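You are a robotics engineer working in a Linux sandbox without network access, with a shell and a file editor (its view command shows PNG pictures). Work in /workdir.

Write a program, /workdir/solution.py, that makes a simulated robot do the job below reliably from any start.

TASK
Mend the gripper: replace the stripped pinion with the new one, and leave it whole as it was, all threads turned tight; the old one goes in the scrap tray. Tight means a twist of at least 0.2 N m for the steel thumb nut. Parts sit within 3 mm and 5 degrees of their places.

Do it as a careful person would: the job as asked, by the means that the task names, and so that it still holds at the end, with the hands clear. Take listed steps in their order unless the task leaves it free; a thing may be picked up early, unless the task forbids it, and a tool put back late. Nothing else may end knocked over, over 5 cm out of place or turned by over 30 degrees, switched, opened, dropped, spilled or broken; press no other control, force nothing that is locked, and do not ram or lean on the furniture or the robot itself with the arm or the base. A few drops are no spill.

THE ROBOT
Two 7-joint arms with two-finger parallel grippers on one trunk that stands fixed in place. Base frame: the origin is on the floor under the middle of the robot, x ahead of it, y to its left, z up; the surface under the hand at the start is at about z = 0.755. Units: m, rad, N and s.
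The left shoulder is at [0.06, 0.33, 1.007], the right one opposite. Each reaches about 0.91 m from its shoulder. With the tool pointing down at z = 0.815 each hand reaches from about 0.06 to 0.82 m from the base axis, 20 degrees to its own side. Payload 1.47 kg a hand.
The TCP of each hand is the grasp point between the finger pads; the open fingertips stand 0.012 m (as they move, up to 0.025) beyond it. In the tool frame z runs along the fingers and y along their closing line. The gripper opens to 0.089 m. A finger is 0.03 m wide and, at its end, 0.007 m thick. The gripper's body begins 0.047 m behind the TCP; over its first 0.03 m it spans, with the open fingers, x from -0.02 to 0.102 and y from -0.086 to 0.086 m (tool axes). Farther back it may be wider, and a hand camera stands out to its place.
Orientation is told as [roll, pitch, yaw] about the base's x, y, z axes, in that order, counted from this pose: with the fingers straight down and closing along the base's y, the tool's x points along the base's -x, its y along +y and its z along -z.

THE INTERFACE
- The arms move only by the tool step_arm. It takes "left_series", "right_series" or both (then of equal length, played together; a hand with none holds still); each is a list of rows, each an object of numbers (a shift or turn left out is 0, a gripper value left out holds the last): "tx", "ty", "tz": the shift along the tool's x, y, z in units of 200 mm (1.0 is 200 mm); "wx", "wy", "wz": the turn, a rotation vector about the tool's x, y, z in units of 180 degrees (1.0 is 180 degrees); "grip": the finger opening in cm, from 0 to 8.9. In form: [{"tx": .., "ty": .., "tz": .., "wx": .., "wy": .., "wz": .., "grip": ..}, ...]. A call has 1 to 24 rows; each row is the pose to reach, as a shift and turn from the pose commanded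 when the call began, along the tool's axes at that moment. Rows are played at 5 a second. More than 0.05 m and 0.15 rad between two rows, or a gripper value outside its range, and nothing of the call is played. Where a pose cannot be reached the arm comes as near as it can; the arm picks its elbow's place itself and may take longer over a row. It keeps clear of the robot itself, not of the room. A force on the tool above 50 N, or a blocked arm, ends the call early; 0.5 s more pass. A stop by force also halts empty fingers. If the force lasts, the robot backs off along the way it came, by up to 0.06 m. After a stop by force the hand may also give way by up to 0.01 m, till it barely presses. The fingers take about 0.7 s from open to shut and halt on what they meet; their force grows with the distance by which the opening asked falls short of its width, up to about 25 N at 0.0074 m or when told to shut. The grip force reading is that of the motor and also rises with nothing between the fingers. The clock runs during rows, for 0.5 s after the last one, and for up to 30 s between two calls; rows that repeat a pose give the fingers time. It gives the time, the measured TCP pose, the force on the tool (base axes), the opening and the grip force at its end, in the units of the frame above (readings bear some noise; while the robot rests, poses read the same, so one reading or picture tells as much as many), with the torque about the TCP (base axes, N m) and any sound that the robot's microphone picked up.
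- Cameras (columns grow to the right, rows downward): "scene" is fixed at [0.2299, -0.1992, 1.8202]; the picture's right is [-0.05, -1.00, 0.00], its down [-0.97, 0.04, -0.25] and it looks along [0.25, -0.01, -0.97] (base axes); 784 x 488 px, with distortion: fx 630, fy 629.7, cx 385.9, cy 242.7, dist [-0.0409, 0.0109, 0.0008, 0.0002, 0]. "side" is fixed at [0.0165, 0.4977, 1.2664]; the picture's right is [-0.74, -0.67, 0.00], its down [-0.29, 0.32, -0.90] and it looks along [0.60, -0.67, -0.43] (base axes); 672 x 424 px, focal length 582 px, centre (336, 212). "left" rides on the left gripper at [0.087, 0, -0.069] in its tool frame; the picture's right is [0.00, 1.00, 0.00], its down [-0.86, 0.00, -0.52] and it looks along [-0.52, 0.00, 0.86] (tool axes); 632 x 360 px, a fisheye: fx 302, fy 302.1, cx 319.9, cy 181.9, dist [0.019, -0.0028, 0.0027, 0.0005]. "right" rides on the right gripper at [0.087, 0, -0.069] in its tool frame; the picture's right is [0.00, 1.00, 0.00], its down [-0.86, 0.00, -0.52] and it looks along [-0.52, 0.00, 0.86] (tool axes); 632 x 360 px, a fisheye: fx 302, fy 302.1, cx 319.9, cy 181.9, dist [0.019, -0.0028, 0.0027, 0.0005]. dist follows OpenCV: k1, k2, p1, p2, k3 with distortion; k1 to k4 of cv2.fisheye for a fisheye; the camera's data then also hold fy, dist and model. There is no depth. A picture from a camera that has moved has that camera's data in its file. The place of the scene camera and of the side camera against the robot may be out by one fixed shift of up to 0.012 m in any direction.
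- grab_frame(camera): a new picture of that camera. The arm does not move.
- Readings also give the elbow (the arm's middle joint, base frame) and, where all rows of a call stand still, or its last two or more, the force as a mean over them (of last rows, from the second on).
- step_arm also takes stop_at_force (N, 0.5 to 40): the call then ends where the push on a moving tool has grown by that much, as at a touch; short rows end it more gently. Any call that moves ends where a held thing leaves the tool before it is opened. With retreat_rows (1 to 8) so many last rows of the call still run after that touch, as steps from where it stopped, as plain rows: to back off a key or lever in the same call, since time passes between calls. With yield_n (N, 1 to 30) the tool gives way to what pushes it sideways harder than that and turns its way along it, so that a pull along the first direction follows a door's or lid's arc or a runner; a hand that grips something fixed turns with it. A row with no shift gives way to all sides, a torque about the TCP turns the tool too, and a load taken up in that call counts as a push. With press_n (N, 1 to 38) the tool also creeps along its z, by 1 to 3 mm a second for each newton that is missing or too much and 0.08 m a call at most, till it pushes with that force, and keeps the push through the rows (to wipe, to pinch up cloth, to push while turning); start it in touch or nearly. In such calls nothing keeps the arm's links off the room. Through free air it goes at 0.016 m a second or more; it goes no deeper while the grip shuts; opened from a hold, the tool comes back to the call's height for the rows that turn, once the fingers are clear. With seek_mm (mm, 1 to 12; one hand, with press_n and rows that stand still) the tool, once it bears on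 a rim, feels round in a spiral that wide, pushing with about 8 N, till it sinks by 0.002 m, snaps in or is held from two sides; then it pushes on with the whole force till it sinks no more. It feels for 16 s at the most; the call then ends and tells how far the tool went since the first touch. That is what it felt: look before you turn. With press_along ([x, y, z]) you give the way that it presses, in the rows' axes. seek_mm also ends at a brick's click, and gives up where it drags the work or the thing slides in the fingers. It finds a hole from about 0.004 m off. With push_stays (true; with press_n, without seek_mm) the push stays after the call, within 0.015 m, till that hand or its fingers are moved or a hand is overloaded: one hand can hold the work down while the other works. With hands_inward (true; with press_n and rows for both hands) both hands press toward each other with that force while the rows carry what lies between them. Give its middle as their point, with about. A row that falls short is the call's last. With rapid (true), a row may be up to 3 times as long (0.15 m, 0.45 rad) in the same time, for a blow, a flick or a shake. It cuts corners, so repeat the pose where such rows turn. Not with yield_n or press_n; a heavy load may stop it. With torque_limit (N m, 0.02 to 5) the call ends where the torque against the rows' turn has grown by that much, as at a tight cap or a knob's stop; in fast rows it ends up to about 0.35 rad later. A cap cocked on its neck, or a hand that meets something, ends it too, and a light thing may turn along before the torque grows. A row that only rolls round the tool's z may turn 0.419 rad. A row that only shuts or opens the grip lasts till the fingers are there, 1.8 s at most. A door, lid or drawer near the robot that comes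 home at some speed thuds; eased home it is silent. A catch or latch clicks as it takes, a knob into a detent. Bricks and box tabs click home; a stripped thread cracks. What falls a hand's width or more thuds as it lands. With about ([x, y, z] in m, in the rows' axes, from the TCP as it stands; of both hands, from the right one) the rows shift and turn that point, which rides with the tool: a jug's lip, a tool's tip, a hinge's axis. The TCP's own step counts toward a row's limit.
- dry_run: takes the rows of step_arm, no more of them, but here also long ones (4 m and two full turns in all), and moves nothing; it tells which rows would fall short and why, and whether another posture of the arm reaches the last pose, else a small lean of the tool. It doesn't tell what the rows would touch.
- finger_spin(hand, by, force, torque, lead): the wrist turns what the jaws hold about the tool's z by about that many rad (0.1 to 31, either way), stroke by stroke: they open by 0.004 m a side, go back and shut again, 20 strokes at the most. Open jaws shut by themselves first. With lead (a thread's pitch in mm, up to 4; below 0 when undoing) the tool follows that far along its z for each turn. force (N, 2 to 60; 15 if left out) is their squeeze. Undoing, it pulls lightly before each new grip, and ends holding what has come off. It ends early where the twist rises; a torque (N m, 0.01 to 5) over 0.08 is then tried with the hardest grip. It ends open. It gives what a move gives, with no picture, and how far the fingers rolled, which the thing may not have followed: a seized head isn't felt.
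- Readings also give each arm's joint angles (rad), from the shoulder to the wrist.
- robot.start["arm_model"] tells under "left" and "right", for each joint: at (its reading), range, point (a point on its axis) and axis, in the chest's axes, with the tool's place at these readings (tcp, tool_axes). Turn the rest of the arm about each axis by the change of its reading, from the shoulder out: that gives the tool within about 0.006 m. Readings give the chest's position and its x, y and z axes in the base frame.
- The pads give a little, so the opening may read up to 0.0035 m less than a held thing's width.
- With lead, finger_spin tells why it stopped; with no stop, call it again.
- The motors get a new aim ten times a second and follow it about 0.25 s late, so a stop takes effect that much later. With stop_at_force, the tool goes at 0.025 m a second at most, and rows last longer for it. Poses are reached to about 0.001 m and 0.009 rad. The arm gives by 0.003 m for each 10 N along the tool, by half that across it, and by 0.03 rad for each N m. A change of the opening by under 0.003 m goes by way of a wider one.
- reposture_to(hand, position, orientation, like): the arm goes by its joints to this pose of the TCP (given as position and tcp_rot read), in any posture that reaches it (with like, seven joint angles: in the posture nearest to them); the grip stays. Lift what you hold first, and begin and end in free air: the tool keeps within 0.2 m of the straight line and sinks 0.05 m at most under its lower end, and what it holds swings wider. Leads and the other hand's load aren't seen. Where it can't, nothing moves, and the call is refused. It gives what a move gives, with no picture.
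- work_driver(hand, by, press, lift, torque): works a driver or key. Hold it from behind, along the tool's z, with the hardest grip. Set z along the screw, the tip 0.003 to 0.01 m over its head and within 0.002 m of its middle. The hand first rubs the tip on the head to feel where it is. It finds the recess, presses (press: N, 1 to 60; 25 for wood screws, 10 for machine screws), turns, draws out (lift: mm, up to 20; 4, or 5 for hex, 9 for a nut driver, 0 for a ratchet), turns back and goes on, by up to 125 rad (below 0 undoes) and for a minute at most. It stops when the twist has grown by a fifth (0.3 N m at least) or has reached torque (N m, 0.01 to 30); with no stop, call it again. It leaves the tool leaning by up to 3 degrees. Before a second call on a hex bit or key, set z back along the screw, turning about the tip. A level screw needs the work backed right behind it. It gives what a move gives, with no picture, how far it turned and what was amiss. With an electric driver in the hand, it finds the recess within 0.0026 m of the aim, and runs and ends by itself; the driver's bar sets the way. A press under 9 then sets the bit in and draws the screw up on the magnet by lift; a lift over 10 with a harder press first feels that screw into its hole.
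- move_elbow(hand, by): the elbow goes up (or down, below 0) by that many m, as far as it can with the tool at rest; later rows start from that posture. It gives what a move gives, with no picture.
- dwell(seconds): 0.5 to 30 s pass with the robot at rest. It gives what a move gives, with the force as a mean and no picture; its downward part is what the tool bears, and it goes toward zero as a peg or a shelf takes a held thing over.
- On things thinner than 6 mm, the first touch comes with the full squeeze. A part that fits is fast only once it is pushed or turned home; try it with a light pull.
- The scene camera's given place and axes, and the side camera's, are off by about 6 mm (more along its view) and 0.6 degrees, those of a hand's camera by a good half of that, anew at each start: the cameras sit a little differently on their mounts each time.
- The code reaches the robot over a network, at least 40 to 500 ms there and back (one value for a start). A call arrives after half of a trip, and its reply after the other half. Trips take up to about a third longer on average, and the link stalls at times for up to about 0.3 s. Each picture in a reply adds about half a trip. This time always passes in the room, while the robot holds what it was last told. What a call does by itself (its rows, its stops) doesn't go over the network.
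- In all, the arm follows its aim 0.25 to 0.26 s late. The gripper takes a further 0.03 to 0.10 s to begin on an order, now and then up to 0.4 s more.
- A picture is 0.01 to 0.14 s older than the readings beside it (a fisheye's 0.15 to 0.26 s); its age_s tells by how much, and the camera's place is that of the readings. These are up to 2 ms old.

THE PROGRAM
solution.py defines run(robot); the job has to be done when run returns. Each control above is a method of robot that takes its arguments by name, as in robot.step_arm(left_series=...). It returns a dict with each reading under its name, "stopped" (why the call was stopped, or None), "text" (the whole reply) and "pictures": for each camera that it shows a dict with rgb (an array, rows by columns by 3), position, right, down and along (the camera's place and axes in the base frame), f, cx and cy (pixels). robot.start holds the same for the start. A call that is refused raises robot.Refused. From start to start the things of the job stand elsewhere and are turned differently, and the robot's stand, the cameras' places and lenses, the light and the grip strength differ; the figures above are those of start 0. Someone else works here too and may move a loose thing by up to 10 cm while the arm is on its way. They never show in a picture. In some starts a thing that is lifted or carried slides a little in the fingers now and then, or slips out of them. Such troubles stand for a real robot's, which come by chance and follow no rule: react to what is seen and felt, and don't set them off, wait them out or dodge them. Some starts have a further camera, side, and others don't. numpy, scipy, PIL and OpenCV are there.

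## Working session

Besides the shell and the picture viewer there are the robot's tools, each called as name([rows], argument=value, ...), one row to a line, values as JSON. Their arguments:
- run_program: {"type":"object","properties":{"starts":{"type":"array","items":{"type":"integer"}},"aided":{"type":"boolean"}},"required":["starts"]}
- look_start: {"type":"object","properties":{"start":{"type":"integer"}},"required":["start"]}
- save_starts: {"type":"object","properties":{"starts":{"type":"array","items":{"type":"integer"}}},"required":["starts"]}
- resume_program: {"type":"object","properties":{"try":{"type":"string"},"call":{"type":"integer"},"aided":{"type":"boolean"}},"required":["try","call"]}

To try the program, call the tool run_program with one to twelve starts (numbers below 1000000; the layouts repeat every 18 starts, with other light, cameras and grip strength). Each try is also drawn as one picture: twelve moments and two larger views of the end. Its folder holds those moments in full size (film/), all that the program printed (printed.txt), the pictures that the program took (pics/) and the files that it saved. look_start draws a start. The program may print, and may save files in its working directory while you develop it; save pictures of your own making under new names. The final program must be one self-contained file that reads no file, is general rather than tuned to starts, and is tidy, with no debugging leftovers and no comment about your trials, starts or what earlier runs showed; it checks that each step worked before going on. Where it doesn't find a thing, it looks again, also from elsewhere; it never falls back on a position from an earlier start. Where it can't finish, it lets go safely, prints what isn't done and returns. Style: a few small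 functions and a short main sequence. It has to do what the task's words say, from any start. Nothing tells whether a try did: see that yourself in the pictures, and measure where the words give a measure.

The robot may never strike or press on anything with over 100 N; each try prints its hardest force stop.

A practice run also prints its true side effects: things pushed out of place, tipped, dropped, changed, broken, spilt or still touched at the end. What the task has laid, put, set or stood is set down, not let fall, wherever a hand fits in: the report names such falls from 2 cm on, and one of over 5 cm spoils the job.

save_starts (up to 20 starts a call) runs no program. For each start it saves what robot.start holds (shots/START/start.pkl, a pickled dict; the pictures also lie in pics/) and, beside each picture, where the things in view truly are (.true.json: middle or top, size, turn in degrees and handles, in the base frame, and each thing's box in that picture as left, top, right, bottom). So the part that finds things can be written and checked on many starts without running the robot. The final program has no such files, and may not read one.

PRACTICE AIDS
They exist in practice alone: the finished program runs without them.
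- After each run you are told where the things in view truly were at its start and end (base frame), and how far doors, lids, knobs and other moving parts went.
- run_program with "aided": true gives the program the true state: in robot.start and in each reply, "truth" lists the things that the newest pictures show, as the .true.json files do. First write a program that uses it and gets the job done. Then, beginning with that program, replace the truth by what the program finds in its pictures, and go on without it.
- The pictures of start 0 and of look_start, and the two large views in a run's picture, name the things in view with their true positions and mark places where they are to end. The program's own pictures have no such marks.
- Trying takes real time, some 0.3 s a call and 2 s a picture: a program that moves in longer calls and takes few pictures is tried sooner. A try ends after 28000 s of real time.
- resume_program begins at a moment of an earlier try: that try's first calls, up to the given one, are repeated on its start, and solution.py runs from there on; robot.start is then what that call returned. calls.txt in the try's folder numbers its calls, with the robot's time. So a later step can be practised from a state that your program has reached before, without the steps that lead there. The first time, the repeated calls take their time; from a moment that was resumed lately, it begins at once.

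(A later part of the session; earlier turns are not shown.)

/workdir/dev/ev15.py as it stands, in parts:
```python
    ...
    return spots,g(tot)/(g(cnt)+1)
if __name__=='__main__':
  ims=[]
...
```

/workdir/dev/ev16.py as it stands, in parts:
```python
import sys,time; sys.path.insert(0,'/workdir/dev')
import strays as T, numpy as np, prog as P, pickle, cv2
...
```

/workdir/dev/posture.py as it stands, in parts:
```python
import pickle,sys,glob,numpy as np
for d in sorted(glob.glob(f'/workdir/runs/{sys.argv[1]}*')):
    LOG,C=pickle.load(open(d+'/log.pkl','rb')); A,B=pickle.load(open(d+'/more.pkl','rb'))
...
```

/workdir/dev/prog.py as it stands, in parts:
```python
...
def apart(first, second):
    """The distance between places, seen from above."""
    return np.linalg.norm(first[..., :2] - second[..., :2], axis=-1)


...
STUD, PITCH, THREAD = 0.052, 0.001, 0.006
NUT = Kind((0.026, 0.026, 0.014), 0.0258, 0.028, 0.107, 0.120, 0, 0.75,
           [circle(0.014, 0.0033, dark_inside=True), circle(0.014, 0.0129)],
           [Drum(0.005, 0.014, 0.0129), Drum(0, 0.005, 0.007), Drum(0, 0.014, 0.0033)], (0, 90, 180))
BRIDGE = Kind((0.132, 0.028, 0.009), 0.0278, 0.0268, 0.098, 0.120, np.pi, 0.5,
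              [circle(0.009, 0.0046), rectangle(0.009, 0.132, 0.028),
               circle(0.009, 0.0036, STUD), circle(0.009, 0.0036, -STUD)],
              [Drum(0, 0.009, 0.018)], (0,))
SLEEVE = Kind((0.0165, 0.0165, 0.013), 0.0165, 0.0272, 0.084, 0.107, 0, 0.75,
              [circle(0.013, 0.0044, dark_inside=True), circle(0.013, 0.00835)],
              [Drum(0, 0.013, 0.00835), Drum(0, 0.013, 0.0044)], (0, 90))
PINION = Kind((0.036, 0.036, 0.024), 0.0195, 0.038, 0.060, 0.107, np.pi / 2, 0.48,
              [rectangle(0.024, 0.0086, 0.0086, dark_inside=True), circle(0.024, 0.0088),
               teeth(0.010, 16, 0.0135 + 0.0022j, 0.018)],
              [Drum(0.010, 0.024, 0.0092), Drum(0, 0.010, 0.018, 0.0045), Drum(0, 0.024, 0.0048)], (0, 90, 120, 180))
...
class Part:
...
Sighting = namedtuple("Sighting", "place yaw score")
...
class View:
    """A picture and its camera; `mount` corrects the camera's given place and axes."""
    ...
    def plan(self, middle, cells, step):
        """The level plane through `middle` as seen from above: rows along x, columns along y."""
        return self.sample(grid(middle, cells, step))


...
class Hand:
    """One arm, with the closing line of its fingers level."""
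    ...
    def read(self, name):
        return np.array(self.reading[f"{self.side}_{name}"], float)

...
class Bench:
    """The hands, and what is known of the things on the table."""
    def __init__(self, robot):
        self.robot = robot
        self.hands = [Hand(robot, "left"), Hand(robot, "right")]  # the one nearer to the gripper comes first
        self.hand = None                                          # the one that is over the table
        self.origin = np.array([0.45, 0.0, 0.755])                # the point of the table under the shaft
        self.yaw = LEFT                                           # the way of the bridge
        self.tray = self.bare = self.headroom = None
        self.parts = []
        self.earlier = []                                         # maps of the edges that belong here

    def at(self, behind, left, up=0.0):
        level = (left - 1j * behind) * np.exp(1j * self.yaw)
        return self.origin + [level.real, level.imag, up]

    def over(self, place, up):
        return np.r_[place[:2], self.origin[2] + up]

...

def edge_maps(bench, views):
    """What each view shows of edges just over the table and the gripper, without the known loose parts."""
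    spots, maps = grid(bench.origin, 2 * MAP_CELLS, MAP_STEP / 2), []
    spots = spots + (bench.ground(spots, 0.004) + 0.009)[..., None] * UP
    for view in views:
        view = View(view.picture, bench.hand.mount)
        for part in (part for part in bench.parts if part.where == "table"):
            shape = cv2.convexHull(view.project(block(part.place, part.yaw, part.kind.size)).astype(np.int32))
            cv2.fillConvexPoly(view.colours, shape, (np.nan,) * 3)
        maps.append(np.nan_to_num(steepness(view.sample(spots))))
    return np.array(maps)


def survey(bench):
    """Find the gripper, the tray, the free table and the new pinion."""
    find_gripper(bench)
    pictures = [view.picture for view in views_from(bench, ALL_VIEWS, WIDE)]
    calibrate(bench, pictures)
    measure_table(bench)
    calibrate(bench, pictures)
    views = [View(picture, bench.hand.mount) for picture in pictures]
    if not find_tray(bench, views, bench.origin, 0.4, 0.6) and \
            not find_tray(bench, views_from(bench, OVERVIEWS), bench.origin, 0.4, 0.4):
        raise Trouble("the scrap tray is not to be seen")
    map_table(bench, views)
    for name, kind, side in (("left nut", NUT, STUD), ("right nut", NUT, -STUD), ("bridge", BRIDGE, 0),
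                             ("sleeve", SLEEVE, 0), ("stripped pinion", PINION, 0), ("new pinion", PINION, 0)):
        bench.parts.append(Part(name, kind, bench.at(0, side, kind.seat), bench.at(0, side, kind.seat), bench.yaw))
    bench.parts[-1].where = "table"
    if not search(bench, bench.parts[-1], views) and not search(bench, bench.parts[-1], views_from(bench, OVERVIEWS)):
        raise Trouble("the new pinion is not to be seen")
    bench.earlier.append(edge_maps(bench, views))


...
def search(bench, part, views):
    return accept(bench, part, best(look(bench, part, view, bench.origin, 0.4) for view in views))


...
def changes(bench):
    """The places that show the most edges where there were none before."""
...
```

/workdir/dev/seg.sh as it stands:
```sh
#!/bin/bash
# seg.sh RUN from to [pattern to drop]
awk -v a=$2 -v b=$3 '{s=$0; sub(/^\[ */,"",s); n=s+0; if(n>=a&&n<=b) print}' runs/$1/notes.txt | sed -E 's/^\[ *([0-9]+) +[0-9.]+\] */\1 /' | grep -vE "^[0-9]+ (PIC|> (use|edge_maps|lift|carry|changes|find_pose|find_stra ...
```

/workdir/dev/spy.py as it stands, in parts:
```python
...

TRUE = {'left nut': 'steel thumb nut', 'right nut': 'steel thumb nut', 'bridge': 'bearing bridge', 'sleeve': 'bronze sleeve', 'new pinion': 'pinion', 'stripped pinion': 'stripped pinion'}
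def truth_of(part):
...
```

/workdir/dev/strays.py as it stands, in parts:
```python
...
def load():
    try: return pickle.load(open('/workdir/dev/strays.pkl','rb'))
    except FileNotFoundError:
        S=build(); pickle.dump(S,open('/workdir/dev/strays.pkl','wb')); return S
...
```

```bash
cd /workdir && grep -E "PIC|accept|RESULT" runs/031_start12/notes.txt | awk '{s=$0; sub(/^\[ */,"",s); n=s+0; if(n>=585&&n<=610) print}' | cut -c1-170; grep -E "PIC|accept|RESULT" runs/031_start0/notes.txt | awk '{s=$0; sub(/^\[ */,"",s); n=s+0; if(n>=480&&n<=492) print}' | cut -c1-170
```

```text
[ 585 1069.9]           PIC 162
[ 587 1073.1]           PIC 163
[ 589 1091.4]       PIC 164
[ 590 1091.4]       = accept True bridge(astray [0.3989, -0.0044, 0.755] 103) TRUE off [0.1, 0.4, -0.5] yaw -77.0 tilt 180 
[ 592 1096.7]     PIC 165
[ 593 1096.7]     = accept True bridge(table [0.3993, -0.0047, 0.755] 104) TRUE off [-0.3, 0.7, -0.5] yaw -77.0 tilt 180 
[ 602 1107.1]   PIC 166
[ 608 1116.8]   PIC 167
[ 610 1119.2]   PIC 168
[ 480  999.1]       PIC 114
[ 481  999.1]       = accept True bridge(astray [0.4345, -0.0876, 0.755] 89) TRUE off [-0.5, -0.4, -0.5] yaw -91.0 tilt 0 
[ 483 1004.6]     PIC 115
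[ 484 1004.6]     = accept True bridge(table [0.4348, -0.0882, 0.755] 89) TRUE off [-0.8, 0.2, -0.5] yaw -91.0 tilt 0 
[ 490 1013.7]   PIC 116
```

```bash
cd /workdir && cat runs/027_*/notes.txt runs/031_*/notes.txt | grep -B1 "< find_seated" | grep -v "^--" | python -c "
import sys,re,collections
L=sys.stdin.read().split('\n'); D=collections.defaultdict(list)
for a,b in zip(L,L[1:]):
    if 'find_height' in a and '< find_seated' in b:
        s=float(re.search(r's (-?[\d.]+)>',a).group(1)); m=re.search(r'find_seated (\w+) (.*?)\(',b); t=re.search(r'TRUE off \[(.*?)\]',b)
        off=[float(x) for x in t.group(1).split(',')] if t else [99,99,99]
        true=abs(off[0])<3 and abs(off[1])<3
        D[(m.group(2).split()[-1] if 'nut' in m.group(2) else m.group(2),true)].append(s)
for k in sorted(D): v=sorted(D[k]); print(k,len(v),v[:6],v[-6:])
"
```

```text
('bridge', False) 3 [0.48, 0.51, 0.57] [0.48, 0.51, 0.57]
('bridge', True) 33 [0.59, 0.63, 0.64, 0.65, 0.67, 0.67] [0.79, 0.79, 0.8, 0.81, 0.82, 0.85]
('new pinion', False) 17 [0.26, 0.26, 0.27, 0.29, 0.3, 0.3] [0.35, 0.36, 0.71, 0.76, 0.78, 0.82]
('new pinion', True) 10 [0.29, 0.67, 0.68, 0.7, 0.7, 0.72] [0.7, 0.72, 0.72, 0.76, 0.76, 0.77]
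('nut', False) 44 [0.11, 0.12, 0.13, 0.13, 0.14, 0.15] [0.28, 0.29, 0.29, 0.29, 0.3, 0.61]
('nut', True) 60 [0.14, 0.15, 0.2, 0.24, 0.26, 1.26] [1.48, 1.48, 1.48, 1.48, 1.49, 1.54]
('sleeve', False) 20 [0.34, 0.36, 0.36, 0.36, 0.38, 0.38] [0.46, 0.47, 0.48, 0.49, 0.5, 0.62]
('sleeve', True) 29 [1.19, 1.24, 1.25, 1.25, 1.3, 1.33] [1.46, 1.47, 1.48, 1.5, 1.51, 1.51]
('stripped pinion', False) 8 [0.27, 0.3, 0.3, 0.31, 0.32, 0.33] [0.3, 0.31, 0.32, 0.33, 0.38, 0.38]
('stripped pinion', True) 22 [0.32, 0.54, 0.59, 0.66, 0.68, 0.69] [0.74, 0.75, 0.75, 0.76, 0.77, 0.8]
```

```bash
cd /workdir && python - <<'E'
import pickle,cv2,numpy as np
a=pickle.load(open('runs/031_start12/log.pkl','rb'))[0]; b=pickle.load(open('runs/031_start0/log.pkl','rb'))[0]
ims=[a[164]['rgb'],a[165]['rgb'],b[114]['rgb'],b[115]['rgb']]
ims=[cv2.resize(i[90:330,150:490],None,fx=2,fy=2,interpolation=cv2.INTER_CUBIC) for i in ims]
cv2.imwrite('view/a.png',np.vstack([np.hstack(ims[:2]),np.hstack(ims[2:])])[...,::-1])
E
```

```text
(no output)
```

View /workdir/view/a.png

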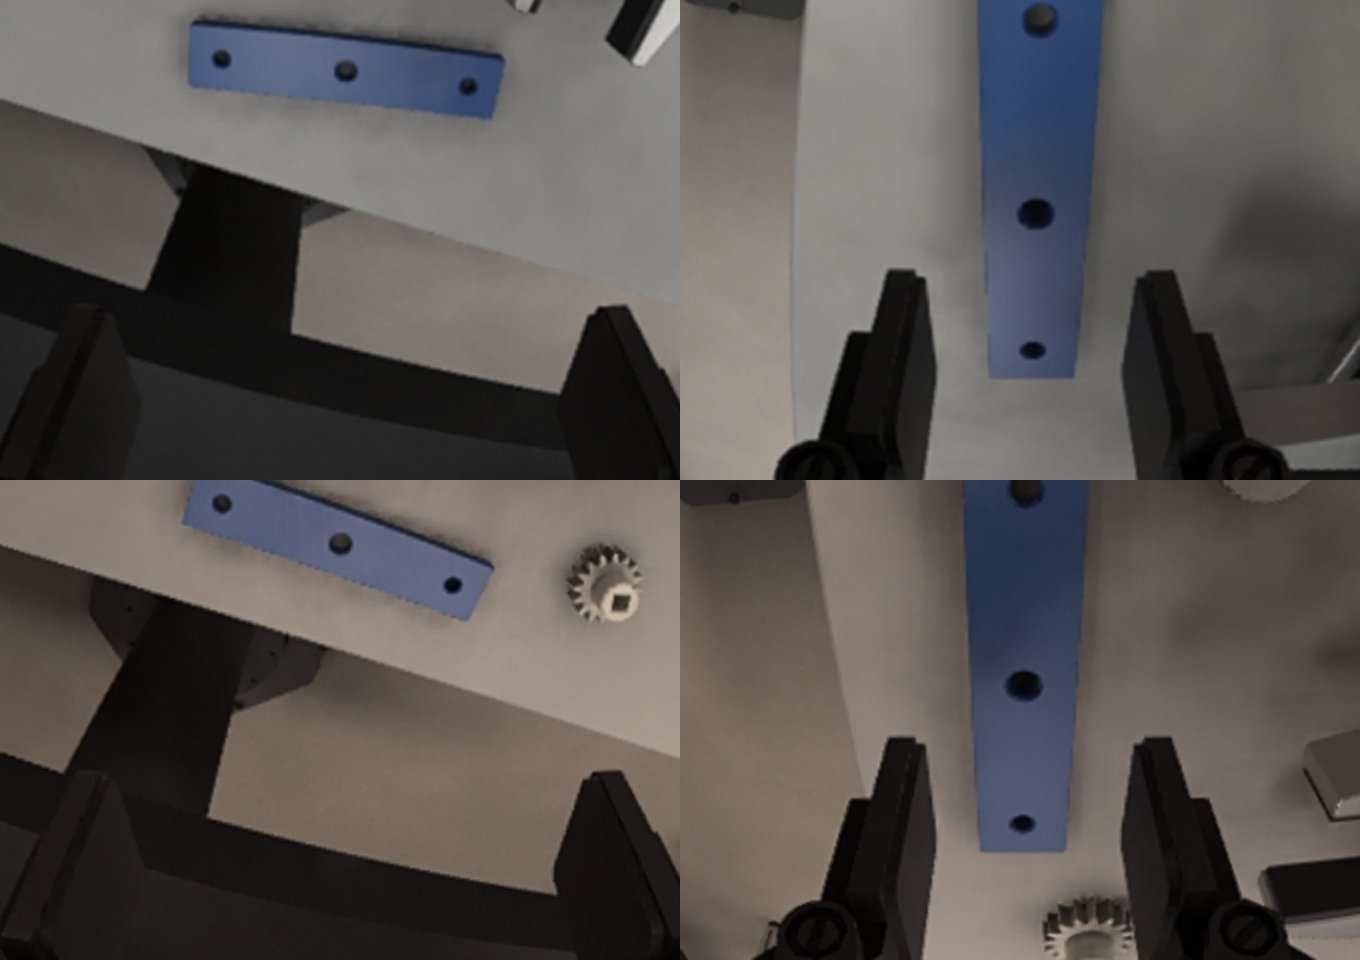

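```bash
cd /workdir && W=190 dev/seg.sh 031_start10 131 200 | head -50; python - <<'E'
import pickle,numpy as np
LOG,C=pickle.load(open('/workdir/runs/031_start10/log.pkl','rb')); A,B=pickle.load(open('/workdir/runs/031_start10/more.pkl','rb'))
print(B['origin'],B['tray'])
for k in range(160,182):
    n,side,kw,t,p,rot,w,F,stop,line,elb=C[k]
    print(k,n[:4],np.round(p,4).tolist(),np.round(np.degrees(rot)).tolist(),w,F,(stop or '')[15:50],[l[1:] for l in line if l[0] in('scrap tray',) or l[0]=='steel thumb nut' and l[3]<.8])
E
```

```text
131 RESULT left nut [0.021, 0.176, 0.018] (163.0, 85)
131 > take left nut(lost [0.6389, 0.275, 0.755] 0)
131 > find_seated left nut(lost [0.6389, 0.275, 0.755] 0)
133 = find_height <[0.6205, 0.0821, 0.8691] yaw 0.0 s 0.21>  
133 < find_seated False left nut(lost [0.6389, 0.275, 0.755] 90) TRUE off [3.1, -69.0, 11.0] yaw 163.0 tilt 85 
133 > approach_loose left nut(lost [0.6389, 0.275, 0.755] 90)
133 > recover left nut(lost [0.6389, 0.275, 0.755] 90)
149 < changes <[0.6446, 0.1981, 0.755] yaw 0.0 s 0.45> <[0.2946, -0.4099, 0.755] yaw 0.0 s 0.26> <[0.6386, -0.3739, 0.755] yaw 0.0 s 0.26>  
156 < find_pose <[0.6531, 0.2061, 0.7719] tilt 90 yaw 72 s 0.40> TRUE [-11, 0, 1] tilt 85 [-33, -228, 97] tilt 0 cpu 3.2
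163 < find_pose <[0.3136, -0.3949, 0.7679] tilt 90 yaw 198 s 0.01> TRUE [328, 601, 5] tilt 85 [306, 373, 101] tilt 0 
170 < find_pose <[0.6591, -0.3779, 0.7679] tilt 90 yaw 36 s 0.37> TRUE [-17, 584, 5] tilt 85 [-39, 356, 101] tilt 0 
170 TROUBLE find_stray the left nut is not to be seen
170 AGAIN left nut the left nut is not to be seen
170 > let_go left nut(lost [0.6389, 0.275, 0.755] 90)
172 > take left nut(lost [0.6389, 0.275, 0.755] 90)
172 > find_seated left nut(lost [0.6389, 0.275, 0.755] 90)
174 = find_height <[0.618, 0.082, 0.8686] yaw 0.0 s 0.27>  
174 < find_seated False left nut(lost [0.6389, 0.275, 0.755] 90) TRUE off [3.1, -69.0, 11.0] yaw 163.0 tilt 85 
174 > approach_loose left nut(lost [0.6389, 0.275, 0.755] 90)
174 > recover left nut(lost [0.6389, 0.275, 0.755] 90)
190 < changes <[0.6446, 0.1981, 0.755] yaw 0.0 s 0.48> <[0.4206, -0.3779, 0.755] yaw 0.0 s 0.25> <[0.2926, -0.3679, 0.755] yaw 0.0 s 0.25>  
197 < find_pose <[0.6421, 0.2066, 0.7719] tilt 90 yaw 264 s 0.51> TRUE [0, -1, 1] tilt 85 [-22, -229, 97] tilt 0 cpu 4.0
[0.62058603 0.0301259  0.755     ] (array([0.60458603, 0.1661259 , 0.755     ]), np.float64(2.9670597283903604), np.float32(0.94469523))
160 grab [0.2669, -0.3212, 0.9319] [0.0, 0.0, -94.0] 0.0884 [-0.2, 0.0, 0.7]  [(0.642, 0.206, 0.773, 163.0, 85)]
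161 step [0.2669, -0.3213, 0.9319] [0.0, -0.0, -94.0] 0.0884 [-0.5, 0.1, 0.2]  [(0.642, 0.206, 0.773, 163.0, 85)]
162 grab [0.2669, -0.3213, 0.9319] [0.0, -0.0, -94.0] 0.0884 [-0.5, 0.1, 0.2]  [(0.642, 0.206, 0.773, 163.0, 85)]
163 step [0.6202, 0.0316, 0.9332] [0.0, -0.0, -90.0] 0.0884 [-0.1, 0.9, -0.4]  [(0.642, 0.206, 0.773, 163.0, 85), (0.604, 0.168, 0.774, -11.0, 5)]
164 step [0.4657, -0.2193, 0.9316] [-0.0, 0.0, -160.0] 0.0884 [-0.6, -1.3, 0.3]  [(0.642, 0.206, 0.773, 163.0, 85), (0.604, 0.168, 0.774, -11.0, 5)]
165 grab [0.4657, -0.2193, 0.9316] [-0.0, 0.0, -160.0] 0.0884 [-0.6, -1.3, 0.3]  [(0.642, 0.206, 0.773, 163.0, 85), (0.604, 0.168, 0.774, -11.0, 5)]
166 step [0.4762, -0.2125, 0.9329] [0.0, 0.0, -90.0] 0.0884 [0.9, -0.5, 0.3]  [(0.642, 0.206, 0.773, 163.0, 85), (0.604, 0.168, 0.774, -11.0, 5)]
167 grab [0.4762, -0.2125, 0.9329] [0.0, 0.0, -90.0] 0.0884 [0.9, -0.5, 0.3]  [(0.642, 0.206, 0.773, 163.0, 85), (0.604, 0.168, 0.774, -11.0, 5)]
168 step [0.4857, -0.2048, 0.9318] [0.0, 0.0, -74.0] 0.0884 [0.1, -0.4, 0.0]  [(0.642, 0.206, 0.773, 163.0, 85), (0.604, 0.168, 0.774, -11.0, 5)]
169 grab [0.4857, -0.2048, 0.9318] [0.0, 0.0, -74.0] 0.0884 [0.1, -0.4, 0.0]  [(0.642, 0.206, 0.773, 163.0, 85), (0.604, 0.168, 0.774, -11.0, 5)]
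170 dwel [0.4858, -0.2048, 0.9319] [0.0, 0.0, -74.0] 0.0884 [-0.5, -0.1, -0.1]  [(0.642, 0.206, 0.773, 163.0, 85), (0.604, 0.168, 0.774, -11.0, 5)]
171 step [0.4858, -0.2048, 0.9319] [0.0, 0.0, -74.0] 0.0884 [0.1, 0.5, 0.3]  [(0.642, 0.206, 0.773, 163.0, 85), (0.604, 0.168, 0.774, -11.0, 5)]
172 step [0.6196, 0.0831, 0.9337] [0.0, -0.0, -90.0] 0.0392 [-1.0, 1.0, 0.5]  [(0.642, 0.206, 0.773, 163.0, 85), (0.604, 0.168, 0.774, -11.0, 5)]
173 grab [0.6196, 0.0831, 0.9337] [0.0, -0.0, -90.0] 0.0392 [-1.0, 1.0, 0.5]  [(0.642, 0.206, 0.773, 163.0, 85), (0.604, 0.168, 0.774, -11.0, 5)]
174 step [0.4914, -0.1616, 1.0406] [0.0, 0.0, -90.0] 0.0875 [-0.1, -0.1, 0.0]  [(0.642, 0.206, 0.773, 163.0, 85), (0.604, 0.168, 0.774, -11.0, 5)]
175 grab [0.4914, -0.1616, 1.0406] [0.0, 0.0, -90.0] 0.0875 [-0.1, -0.1, 0.0]  [(0.642, 0.206, 0.773, 163.0, 85), (0.604, 0.168, 0.774, -11.0, 5)]
176 step [0.4794, 0.0302, 1.0409] [-0.0, 0.0, -80.0] 0.0875 [-0.8, -0.1, 0.5]  [(0.642, 0.206, 0.773, 163.0, 85), (0.604, 0.168, 0.774, -11.0, 5)]
177 grab [0.4794, 0.0302, 1.0409] [-0.0, 0.0, -80.0] 0.0875 [-0.8, -0.1, 0.5]  [(0.642, 0.206, 0.773, 163.0, 85), (0.604, 0.168, 0.774, -11.0, 5)]
178 step [0.5794, 0.2899, 1.0399] [-0.0, 0.0, -90.0] 0.0875 [-0.2, 0.2, 0.6]  [(0.642, 0.206, 0.773, 163.0, 85), (0.604, 0.168, 0.774, -11.0, 5)]
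179 grab [0.5794, 0.2899, 1.0399] [-0.0, 0.0, -90.0] 0.0875 [-0.2, 0.2, 0.6]  [(0.642, 0.206, 0.773, 163.0, 85), (0.604, 0.168, 0.774, -11.0, 5)]
180 step [0.5594, 0.1502, 1.0055] [0.0, 0.0, -42.0] 0.0875 [-0.7, 0.0, -0.9]  [(0.642, 0.206, 0.773, 163.0, 85), (0.604, 0.168, 0.774, -11.0, 5)]
181 grab [0.5594, 0.1502, 1.0055] [0.0, 0.0, -42.0] 0.0875 [-0.7, 0.0, -0.9]  [(0.642, 0.206, 0.773, 163.0, 85), (0.604, 0.168, 0.774, -11.0, 5)]
```

```bash
cd /workdir && ls dev; cat > dev/ev17.py <<'E'
"""offline: change maps of a drop3 run"""
import sys,pickle,glob,re,numpy as np,cv2
sys.path.insert(0,'/workdir/dev')
import prog as P
from prog import *
TRUE = {'left nut': 'steel thumb nut', 'right nut': 'steel thumb nut', 'bridge': 'bearing bridge', 'sleeve': 'bronze sleeve', 'new pinion': 'pinion', 'stripped pinion': 'stripped pinion'}
KIND={'left nut':NUT,'right nut':NUT,'bridge':BRIDGE,'sleeve':SLEEVE,'new pinion':PINION,'stripped pinion':PINION}
class FH:
    def __init__(s,side,mount): s.side=side; s.mount=mount; s.shoulder=np.array([.06,.33 if side=='left' else -.33,1.007])
    azimuth=Hand.azimuth; within_reach=Hand.within_reach; reaches=Hand.reaches
def load(d):
    LOG,C=pickle.load(open(d+'/log.pkl','rb')); A,B=pickle.load(open(d+'/more.pkl','rb'))
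    b=Bench.__new__(Bench); b.origin,b.yaw,b.bare,b.headroom=B['origin'],B['yaw'],B['bare'],B['headroom']; b.earlier=[]
    side=C[40][1]; b.hand=FH(side,B['mounts'][side]); o='left' if side=='right' else 'right'; b.hands=[b.hand,FH(o,B['mounts'][o])]
    return LOG,C,B,b
def setstate(b,snap):
    name,n,parts,tray,part,truth=snap
    b.tray=Sighting(*tray); b.parts=[Part(nm,KIND[nm],b.at(0,{'left nut':STUD,'right nut':-STUD}.get(nm,0),KIND[nm].seat),pl,yaw,wh) for nm,wh,pl,yaw in parts]
def cases(d):
    LOG,C,B,b=load(d); S=B['snaps']; last=None
    for i,snap in enumerate(S):
        if snap[0]!='edge_maps': continue
        setstate(b,snap); n=snap[1]
        ischange=i+1<len(S) and S[i+1][0]=='changes' and S[i+1][1]==n
        pics=LOG[n-8:n] if i else [l for l in LOG[:n] if l['tag']=='survey'][:8]
        views=[View(p,b.hand.mount) for p in pics]
        if not ischange: b.earlier.append(edge_maps(b,views)); continue
        true=[np.array(l[1:4]) for l in snap[5] if l[0]==TRUE[snap[4]]]
        others=[p for p in b.parts if p.name!=snap[4] and p.kind is KIND[snap[4]] and TRUE[p.name]==TRUE[snap[4]]]
        true=[t for t in true if all(apart(t,p.place)>.008 for p in others)]
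        key=(snap[4],tuple(np.round(true[0],2)) if true else None)
        if key==last: continue
        last=key
        yield b,views,snap[4],true[0] if true else None,pics[0]['call']
if __name__=='__main__':
    for d in sorted(glob.glob(f'/workdir/runs/{sys.argv[1]}*')):
        for b,views,name,true,call in cases(d):
            P.views_from=lambda *a: views
            ch=changes(b)
            print(d[-8:],call,name,None if true is None else np.round(true-b.origin,3).tolist(),[(np.round(c.place-b.origin,2)[:2].tolist(),round(float(c.score),2),'*' if true is not None and apart(c.place,true)<(.07 if name=='bridge' else .022) else '') for c in ch])
E
OMP_NUM_THREADS=1 python dev/ev17.py 031 2>&1 | cut -c1-200
```

```text
base.py
c1.py
c2.py
cal.pkl
calls.py
cam.py
data.py
drop.py
drop2.py
drop3.py
e1.py
e2.py
e3.py
e4.py
e5.py
e6.py
e7.py
e8.py
ev1.py
ev10.py
ev11.py
ev12.py
ev13.py
ev14.py
ev15.py
ev16.py
ev17.py
ev2.py
ev3.py
ev4.py
ev5.py
ev6.py
ev7.py
ev8.py
ev9.py
events.py
fp.py
grips.py
hand.py
job0.py
lean.py
m.py
maps.py
mont.py
posture.py
prog.py
prog_027.py
prog_029.py
seg.sh
short.py
show.py
sol_025.py
sol_027.py
spy.py
strays.pkl
strays.py
t1.py
t2.py
t3.py
t4.py
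t5.py
t6.py
t7.py
tb.sh
tr.py
v.py
v_old.py
1_start0 76 left nut [-0.012, -0.185, 0.007] [([-0.01, -0.18], 0.94, '*')]
1_start0 151 left nut [-0.115, -0.127, 0.013] [([-0.11, -0.13], 0.91, '*')]
1_start0 272 right nut [-0.057, -0.098, 0.007] [([-0.06, -0.1], 0.73, '*')]
1_start0 342 right nut [-0.15, -0.136, 0.007] [([-0.14, -0.13], 0.87, '*')]
1_start0 442 bridge [-0.187, 0.032, 0.004] [([-0.17, -0.02], 0.78, '*'), ([-0.17, 0.03], 0.76, '*'), ([-0.17, 0.06], 0.74, '*')]
1_start0 535 sleeve [-0.104, -0.001, 0.006] [([-0.1, -0.0], 0.66, '*')]
1_start0 624 stripped pinion [-0.147, 0.003, 0.012] [([-0.15, 0.0], 0.92, '*'), ([-0.1, 0.0], 0.68, '')]
1_start0 699 new pinion [-0.013, -0.032, 0.08] [([-0.1, -0.0], 0.65, '')]
_start10 91 left nut [0.017, 0.245, 0.007] [([0.01, 0.25], 0.68, '*')]
_start10 134 left nut [0.021, 0.176, 0.018] [([0.02, 0.17], 0.45, '*'), ([-0.33, -0.44], 0.26, ''), ([0.02, -0.4], 0.26, '')]
_start10 224 left nut [0.024, 0.152, 0.018] [([0.03, 0.15], 0.93, '*'), ([-0.04, 0.23], 0.89, ''), ([-0.11, 0.15], 0.79, '')]
_start10 278 left nut [0.025, 0.153, 0.018] [([0.03, 0.15], 0.92, '*'), ([-0.04, 0.23], 0.89, ''), ([-0.11, 0.15], 0.81, '')]
_start10 393 right nut [0.015, 0.13, 0.021] [([0.02, 0.13], 0.95, '*'), ([-0.04, 0.23], 0.89, ''), ([-0.11, 0.15], 0.79, '')]
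_start10 445 right nut [0.012, 0.136, 0.02] [([0.02, 0.14], 0.96, '*'), ([-0.05, 0.23], 0.9, ''), ([-0.11, 0.15], 0.83, '')]
_start10 495 right nut [0.022, 0.161, 0.018] [([0.02, 0.14], 0.96, '*'), ([-0.05, 0.23], 0.9, ''), ([-0.11, 0.15], 0.83, '')]
_start10 616 bridge [0.026, 0.207, 0.025] [([0.02, 0.14], 0.96, '*'), ([-0.05, 0.24], 0.92, ''), ([-0.12, 0.15], 0.85, '')]
_start10 668 bridge [0.101, 0.212, 0.004] [([0.02, 0.14], 0.97, ''), ([-0.05, 0.24], 0.92, ''), ([-0.11, 0.15], 0.82, '')]
_start10 845 sleeve None [([0.07, -0.44], 0.18, ''), ([0.05, -0.03], 0.14, ''), ([-0.44, -0.32], 0.1, '')]
_start10 1010 stripped pinion [0.036, 0.118, 0.014] [([0.03, 0.11], 0.34, '*'), ([-0.18, -0.41], 0.2, ''), ([0.01, 0.0], 0.19, '')]
_start10 1061 stripped pinion [0.041, 0.114, 0.014] [([0.03, 0.11], 0.42, '*'), ([-0.02, 0.23], 0.3, ''), ([-0.04, 0.12], 0.26, '')]
_start10 1111 stripped pinion [0.049, 0.117, 0.014] [([-0.12, 0.13], 0.51, ''), ([0.07, 0.12], 0.43, '*'), ([0.03, 0.11], 0.32, '*')]
_start10 1164 stripped pinion [0.049, 0.115, 0.014] [([0.03, 0.1], 0.45, ''), ([0.07, 0.12], 0.42, '*'), ([0.03, 0.21], 0.37, '')]
_start10 1228 new pinion [-0.096, -0.128, 0.012] [([-0.09, -0.12], 0.96, '*')]
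_start10 1272 new pinion [-0.082, -0.111, 0.012] [([-0.08, -0.1], 0.96, '*')]
_start11 80 left nut [0.045, 0.182, 0.007] [([0.04, 0.18], 0.76, '*')]
_start11 149 left nut [-0.526, 0.937, -0.748] [([0.06, 0.09], 0.18, ''), ([-0.12, -0.39], 0.17, ''), ([-0.05, -0.44], 0.16, '')]
_start11 283 right nut [-0.526, 0.937, -0.748] [([-0.08, -0.07], 0.66, '')]
_start11 381 bridge [-0.162, 0.08, 0.004] [([-0.14, 0.13], 0.79, '*'), ([-0.14, 0.08], 0.78, '*'), ([-0.08, -0.07], 0.68, '')]
_start11 465 bridge [-0.024, 0.014, 0.074] [([-0.08, -0.07], 0.67, ''), ([-0.0, 0.02], 0.65, '*'), ([0.0, -0.02], 0.59, '*')]
_start11 552 sleeve [-0.019, -0.02, 0.085] [([-0.02, -0.02], 0.37, '*')]
_start11 618 sleeve None [([-0.31, -0.44], 0.12, ''), ([0.15, 0.04], 0.1, '')]
_start12 79 left nut [-0.026, -0.15, 0.007] [([-0.03, -0.14], 0.93, '*')]
_start12 128 left nut [-0.178, -0.071, 0.013] [([-0.18, -0.07], 0.96, '*')]
_start12 204 left nut [-0.069, -0.038, 0.007] [([-0.22, -0.39], 0.23, ''), ([-0.06, -0.42], 0.23, ''), ([-0.14, -0.24], 0.22, '')]
_start12 396 right nut [-0.069, -0.038, 0.007] [([-0.05, -0.1], 0.7, '')]
_start12 551 bridge [-0.171, 0.066, 0.004] [([-0.16, 0.07], 0.8, '*'), ([-0.17, 0.12], 0.8, '*'), ([-0.16, 0.01], 0.65, '*')]
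_start12 649 sleeve [-0.128, -0.096, 0.006] [([-0.13, -0.09], 0.9, '*')]
_start12 700 sleeve [-0.152, -0.087, 0.006] [([-0.15, -0.08], 0.9, '*')]
_start12 771 stripped pinion [-0.12, -0.404, 0.012] [([-0.12, -0.39], 0.96, '*')]
_start12 843 new pinion [-0.035, -0.098, 0.018] [([-0.03, -0.11], 0.74, '*')]
_start12 938 new pinion [-0.116, -0.08, 0.012] [([-0.11, -0.07], 0.85, '*')]
_start13 78 left nut [-0.13, 0.095, 0.007] [([-0.12, 0.1], 0.82, '*')]
_start13 124 left nut [-0.002, 0.121, 0.007] [([-0.01, 0.12], 0.66, '*')]
_start13 222 right nut [-0.008, -0.211, 0.007] [([-0.01, -0.2], 0.93, '*')]
_start13 292 right nut [-0.002, -0.218, 0.007] [([0.0, -0.21], 0.94, '*')]
_start13 394 bridge [-0.23, 0.005, 0.004] [([-0.21, 0.01], 0.83, '*'), ([-0.2, -0.04], 0.8, '*'), ([-0.0, 0.02], 0.62, '')]
_start13 487 sleeve [-0.066, -0.141, 0.008] [([-0.06, -0.13], 0.86, '*')]
_start13 578 sleeve [-0.052, -0.109, 0.006] [([-0.05, -0.11], 0.88, '*')]
_start13 643 stripped pinion [-0.12, -0.003, 0.025] [([-0.14, -0.03], 0.78, '')]
_start13 726 new pinion [-0.106, -0.145, 0.012] [([-0.04, 0.14], 0.23, ''), ([-0.28, -0.44], 0.23, ''), ([-0.04, 0.28], 0.2, '')]
_start15 91 left nut [0.624, 0.355, -0.002] [([-0.23, 0.1], 0.29, ''), ([-0.39, -0.28], 0.29, ''), ([0.07, -0.41], 0.28, '')]
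_start15 277 right nut [0.624, 0.355, -0.002] [([0.1, 0.08], 0.88, '')]
_start15 535 sleeve [0.019, 0.099, 0.006] [([0.02, 0.1], 0.75, '*')]
_start15 592 sleeve [0.032, 0.105, 0.006] [([0.03, 0.11], 0.79, '*')]
_start15 649 stripped pinion [0.225, 0.234, 0.012] [([0.22, 0.23], 0.85, '*')]
_start15 711 new pinion [-0.097, -0.144, 0.012] [([-0.09, -0.14], 0.97, '*')]
_start15 757 new pinion [-0.46, -0.205, -0.603] [([-0.09, -0.17], 0.22, ''), ([0.01, 0.0], 0.2, ''), ([-0.02, 0.14], 0.17, '')]
1_start3 92 left nut [0.452, -0.166, -0.742] [([-0.23, -0.39], 0.25, ''), ([-0.38, -0.44], 0.25, ''), ([-0.2, -0.39], 0.24, '')]
1_start3 246 right nut [0.355, -0.185, -0.742] [([-0.02, -0.36], 0.25, ''), ([-0.29, -0.38], 0.2, ''), ([-0.27, -0.44], 0.19, '')]
1_start3 386 bridge [0.069, 0.115, 0.01] [([0.05, 0.15], 0.66, '*'), ([-0.0, 0.02], 0.61, ''), ([0.08, 0.06], 0.54, '*')]
1_start3 470 bridge [0.121, 0.147, 0.004] [([0.1, 0.15], 0.83, '*'), ([0.1, 0.1], 0.8, '*'), ([-0.0, 0.02], 0.61, '')]
1_start5 85 left nut [0.11, 0.162, 0.007] [([0.1, 0.16], 0.69, '*')]
1_start5 131 left nut [-0.014, 0.108, 0.007] [([-0.01, 0.11], 0.7, '*')]
1_start5 235 right nut [0.17, 0.048, 0.007] [([0.16, 0.06], 0.85, '*')]
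1_start5 346 bridge [0.138, 0.039, 0.004] [([0.13, 0.09], 0.84, '*'), ([-0.0, 0.02], 0.64, ''), ([-0.0, -0.01], 0.54, '')]
1_start5 623 sleeve [0.051, 0.04, 0.016] [([0.05, 0.05], 0.19, '*')]
1_start5 723 stripped pinion [-0.153, -0.019, 0.012] [([-0.15, -0.01], 0.96, '*')]
1_start5 831 new pinion [0.138, 0.111, 0.018] [([0.1, -0.01], 0.9, ''), ([0.13, 0.12], 0.81, '*')]
```

```bash
cd /workdir && cat > /tmp/v.py <<'E'
import sys; sys.path.insert(0,'/workdir/dev')
from ev17 import *
rows=[]
for d,c in (('/workdir/runs/031_start13',726),('/workdir/runs/031_start12',204)):
    for b,views,name,true,call in cases(d):
        if call!=c: continue
        print([(p.name,p.where,np.round(p.place-b.origin,3).tolist()) for p in b.parts])
        now=edge_maps(b,views); e=np.max(b.earlier,axis=0)
        i,j=((true-b.origin)[:2]/0.002+220).astype(int); sl=np.s_[i-30:i+30,j-30:j+30]
        rows.append(np.hstack([np.clip(v.plan(b.over(true,.009),30,.002)[:60,:60]*80+150,0,255) for v in views]))
        for m in (now,e): rows.append(np.hstack([np.repeat(np.clip(x[sl]*1500,0,255)[...,None],3,2) for x in m]))
cv2.imwrite('/workdir/view/a.png',cv2.resize(np.vstack(rows).astype(np.uint8)[...,::-1],None,fx=2.8,fy=2.8))
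E
OMP_NUM_THREADS=1 python /tmp/v.py
```

```text
[('left nut', 'table', [-0.128, 0.1, 0.0]), ('right nut', 'table', [-0.14, -0.08, 0.0]), ('bridge', 'table', [-0.184, 0.028, 0.0]), ('sleeve', 'table', [-0.144, -0.2, 0.0]), ('stripped pinion', 'table', [-0.04, 0.211, 0.004]), ('new pinion', 'lost', [-0.106, -0.145, 0.0])]
[('left nut', 'lost', [-0.18, -0.096, 0.0]), ('right nut', 'seat', [0.0, -0.052, 0.107]), ('bridge', 'seat', [0.0, 0.0, 0.098]), ('sleeve', 'seat', [0.0, 0.0, 0.084]), ('stripped pinion', 'seat', [0.0, 0.0, 0.06]), ('new pinion', 'table', [-0.067, -0.278, 0.0])]
```

View /workdir/view/a.png

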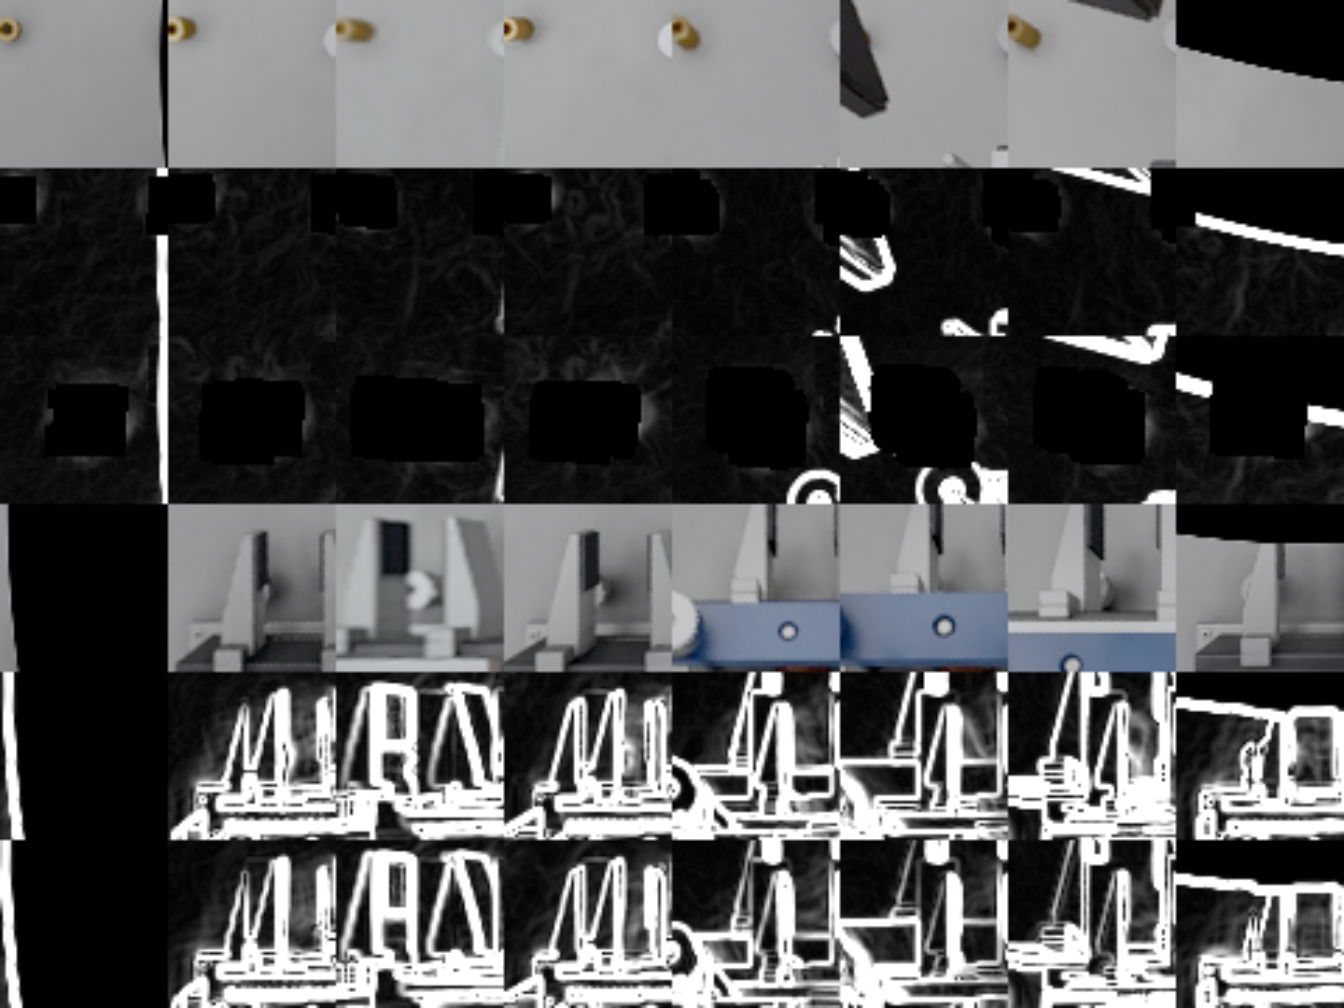

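```bash
cd /workdir && grep -E "plan_grasp|find_stray <|TROUBLE move_stray" runs/031_start10/notes.txt | sed -E 's/ +/ /g' | cut -c1-130 | head -40; python - <<'E'
import pickle,numpy as np
LOG,C=pickle.load(open('/workdir/runs/031_start10/log.pkl','rb')); A,B=pickle.load(open('/workdir/runs/031_start10/more.pkl','rb'))
print([ (s[3][0].round(3).tolist(), round(float(np.degrees(s[3][1])))) for s in B['snaps'][:1]])
for k in range(210,221):
    n,side,kw,t,p,rot,w,F,stop,line,elb=C[k]
    print(k,n[:4],np.round(p,4).tolist(),np.round(np.degrees(rot)).tolist(),w,F,(stop or '')[15:50],[l[1:] for l in line if l[0] in('scrap tray',) or l[0]=='steel thumb nut' and l[3]<.8])
E
```

```text
[ 113 249.2] < find_stray <[0.6386, 0.2751, 0.762] tilt 0 yaw 0 s 0.70> cpu 1.4
[ 211 413.7] < find_stray <[0.6421, 0.2066, 0.7719] tilt 90 yaw 264 s 0.25> cpu 6.3
[ 211 413.7] = plan_grasp [0.6345, 0.2094, 0.7915] -0.6283 0.0380 
[ 218 434.1] TROUBLE move_stray the fingers missed the left nut
[ 260 509.7] < find_stray <[0.6456, 0.1816, 0.7719] tilt 90 yaw 144 s 0.50> cpu 9.4
[ 260 509.7] = plan_grasp [0.6335, 0.1786, 0.794] -2.7227 0.0380 
[ 271 538.3] TROUBLE move_stray the fingers missed the left nut
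[ 314 617.0] < find_stray <[0.6466, 0.1821, 0.7719] tilt 90 yaw 144 s 0.54> cpu 8.1
[ 314 617.0] = plan_grasp [0.6345, 0.1791, 0.794] -2.7227 0.0380 
[ 322 642.0] TROUBLE move_stray the fingers missed the left nut
[ 429 850.7] < find_stray <[0.5881, 0.2576, 0.7679] tilt 90 yaw 234 s 0.40> cpu 6.9
[ 429 850.7] = plan_grasp [0.5919, 0.2629, 0.7875] -2.1991 0.0388 
[ 438 876.8] TROUBLE move_stray the fingers missed the right nut
[ 481 953.3] < find_stray <[0.6331, 0.1646, 0.7719] tilt 90 yaw 150 s 0.44> cpu 6.8
[ 481 953.3] = plan_grasp [0.6254, 0.1754, 0.7915] 2.0944 0.0423 
[ 489 971.7] TROUBLE move_stray the fingers missed the right nut
[ 531 1042.8] < find_stray <[0.5791, 0.2616, 0.7679] tilt 90 yaw 240 s 0.45> cpu 6.7
[ 531 1042.8] = plan_grasp [0.5768, 0.2577, 0.7875] -2.0944 0.0388 
[ 541 1068.9] TROUBLE move_stray the fingers missed the right nut
[ 584 1145.0] < find_stray <[0.5786, 0.2641, 0.7679] tilt 90 yaw 240 s 0.46> cpu 7.0
[ 584 1145.0] = plan_grasp [0.5763, 0.2602, 0.7875] -2.0944 0.0388 
[ 593 1170.3] TROUBLE move_stray the fingers missed the right nut
[ 652 1302.1] < find_stray <[0.6476, 0.2321, 0.7755] tilt 0 yaw 100 s 0.93> cpu 41.8
[ 654 1321.3] = plan_grasp [0.6479, 0.2302, 0.7951] -1.3963 0.0490 
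[ 661 1340.1] TROUBLE move_stray the fingers missed the bridge
[ 745 1540.0] < find_stray <[0.7071, 0.2151, 0.7915] tilt 0 yaw 110 s 0.63> cpu 45.0
[ 747 1559.6] = plan_grasp [0.7064, 0.217, 0.8111] 1.9199 0.0490 
[ 755 1577.9] TROUBLE move_stray the fingers missed the bridge
[ 797 1670.8] < find_stray <[0.7071, 0.2146, 0.7915] tilt 0 yaw 110 s 0.64> cpu 39.9
[ 799 1688.9] = plan_grasp [0.7064, 0.2165, 0.8111] 1.9199 0.0490 
[ 807 1707.0] TROUBLE move_stray the fingers missed the bridge
[ 903 1859.0] < find_stray <[0.6641, -0.0084, 0.8234] tilt 90 yaw 0 s 0.06> cpu 5.1
[ 903 1859.0] = plan_grasp [0.666, -0.0079, 0.8506] 0.2618 0.0325 
[ 910 1878.8] TROUBLE move_stray the fingers missed the sleeve
[ 938 1921.6] < find_stray <[0.6646, -0.0064, 0.8234] tilt 90 yaw 0 s 0.06> cpu 4.5
[ 938 1921.6] = plan_grasp [0.6663, -0.0054, 0.8506] 0.5236 0.0340 
[ 945 1940.8] TROUBLE move_stray the fingers missed the sleeve
[ 980 2000.8] < find_stray <[0.6706, 0.0011, 0.8234] tilt 90 yaw 12 s 0.06> cpu 6.7
[ 980 2000.8] = plan_grasp [0.6618, -0.0007, 0.8506] 0.2094 0.0297 
[ 987 2017.1] TROUBLE move_stray the fingers missed the sleeve
[([0.605, 0.166, 0.755], 170)]
210 grab [0.2763, -0.3184, 0.9335] [-0.0, -0.0, -94.0] 0.0879 [0.5, -0.6, -0.1]  [(0.642, 0.206, 0.773, 163.0, 85)]
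211 step [0.6357, 0.209, 0.9338] [-0.0, 0.0, 144.0] 0.0379 [0.5, -0.1, 0.4]  [(0.642, 0.206, 0.773, 163.0, 85), (0.604, 0.168, 0.774, -11.0, 5)]
212 step [0.6342, 0.2096, 0.8479] [-0.0, -0.0, 144.0] 0.0379 [-0.1, -0.2, 0.3]  [(0.642, 0.206, 0.773, 163.0, 85), (0.604, 0.168, 0.774, -11.0, 5)]
213 step [0.6337, 0.2094, 0.8212] [-0.0, 0.0, 144.0] 0.0379 [-0.3, -0.3, -0.1]  [(0.642, 0.206, 0.773, 163.0, 85), (0.604, 0.168, 0.774, -11.0, 5)]
214 step [0.634, 0.2098, 0.8213] [-0.0, 0.0, 144.0] 0.0379 [1.1, 0.0, -0.3]  [(0.642, 0.206, 0.773, 163.0, 85), (0.604, 0.168, 0.774, -11.0, 5)]
215 step [0.6348, 0.2091, 0.7921] [-0.0, 0.0, 144.0] 0.0379 [-0.3, -0.5, 0.5]  [(0.642, 0.206, 0.773, 163.0, 85), (0.604, 0.168, 0.774, -11.0, 5)]
216 step [0.6355, 0.2093, 0.7944] [0.0, 0.0, 144.0] 0.0036 [-0.5, 1.7, 3.5]  [(0.636, 0.174, 0.777, -137.0, 92), (0.582, 0.181, 0.773, -36.0, 3)]
217 step [0.6354, 0.2092, 0.7945] [0.0, 0.0, 144.0] 0.0036 [-0.8, -0.1, 1.7]  [(0.645, 0.182, 0.776, 56.0, 92), (0.582, 0.181, 0.773, -36.0, 3)]
218 dwel [0.6353, 0.2092, 0.7945] [0.0, 0.0, 144.0] 0.0036 [0.1, 0.2, 2.3]  [(0.645, 0.182, 0.776, 56.0, 92), (0.582, 0.181, 0.773, -36.0, 3)]
219 step [0.6347, 0.2095, 0.7917] [0.0, -0.0, 144.0] 0.0389 [0.3, -0.4, -0.1]  [(0.645, 0.182, 0.773, 52.0, 90), (0.583, 0.182, 0.774, -36.0, 5)]
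220 step [0.6348, 0.2085, 0.9309] [-0.0, -0.0, 144.0] 0.0389 [0.5, -0.4, 0.2]  [(0.645, 0.182, 0.773, 52.0, 90), (0.583, 0.182, 0.774, -36.0, 5)]
```

```bash
cd /workdir && cat runs/031_*/notes.txt | grep -E "[<>] set_down|> move_stray" | sed -E 's/ +/ /g' | awk '/> move_stray/{m=$0} /> set_down/{a=$0} /< set_down/{if(a ~ /1.5708 [0-9.]+$/){n=split(a,A," "); sub(/.*tilt/,"tilt",m); sub(/yaw.*/,"",m); s=$0; sub(/.*set_down None/,"",s); sub(/\(.*TRUE/,"",s); print m, "| heading",A[n-1],"lean",A[n],"|",s}}'
```

```text
tilt 180  | heading 1.5708 lean 1.1868 |  left nut off [-5.9, -10.4, 0.0] yaw -44.0 tilt 0 
tilt 90  | heading 1.5708 lean 1.1868 |  left nut off [-0.9, -1.4, 0.0] yaw 56.0 tilt 0 
tilt 0  | heading 1.5708 lean 0.0100 |  right nut off [0.1, -0.5, 0.0] yaw 13.0 tilt 0 
tilt 180  | heading 1.5708 lean 1.1868 |  right nut off [4.1, -13.4, 0.0] yaw -97.0 tilt 0 
tilt 180  | heading 1.5708 lean 1.1868 |  left nut off [-3.5, -7.7, -0.2] yaw 115.0 tilt 0 
tilt 0  | heading 1.5708 lean 0.0100 |  sleeve off [0.5, -3.8, -0.7] yaw -56.0 tilt 0 
tilt 180  | heading 1.5708 lean 1.1868 |  left nut off [-6.4, -26.7, 6.0] yaw 171.0 tilt 90 
tilt 90  | heading 1.5708 lean 1.1868 |  left nut off [-0.4, -0.7, 0.0] yaw -75.0 tilt 0 
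tilt 0  | heading 1.5708 lean 0.0100 |  right nut off [1.6, 12.2, 0.0] yaw 105.0 tilt 0 
tilt 90  | heading 1.5708 lean 0.0000 |  new pinion off [2.6, 2.4, 6.0] yaw 0.0 tilt 90 
tilt 90  | heading 1.5708 lean 1.1868 |  new pinion off [2.6, 6.3, 0.0] yaw -167.0 tilt 0 
tilt 0  | heading 1.5708 lean 0.0100 |  new pinion off [-1.4, -0.8, 0.0] yaw -98.0 tilt 0 
tilt 180  | heading 1.5708 lean 1.1868 |  right nut off [-6.8, -10.1, -0.1] yaw 23.0 tilt 0 
tilt 180  | heading 1.5708 lean 1.1868 |  right nut off [2.2, -10.1, -0.1] yaw -131.0 tilt 0 
tilt 90  | heading 1.5708 lean 1.1868 |  sleeve off [-5.8, -4.1, 1.4] yaw 91.0 tilt 90 
tilt 90  | heading 1.5708 lean 1.1868 |  sleeve off [2.2, -1.1, -0.6] yaw 179.0 tilt 0 
tilt 120  | heading 1.5708 lean 1.1868 |  stripped pinion off [-47.8, 296.9, 12.9] yaw 120.0 tilt 58 
tilt 0  | heading -1.5708 lean 0.0100 |  bridge off [-1.0, 8.5, -0.6] yaw 90.0 tilt 0 
tilt 0  | heading 1.5708 lean 0.0100 |  stripped pinion off [0.3, -0.8, -0.1] yaw -53.0 tilt 0 
tilt 0  | heading -1.5708 lean 0.0100 |  new pinion off [-5.7, 7.5, 5.9] yaw 144.0 tilt 25 
```

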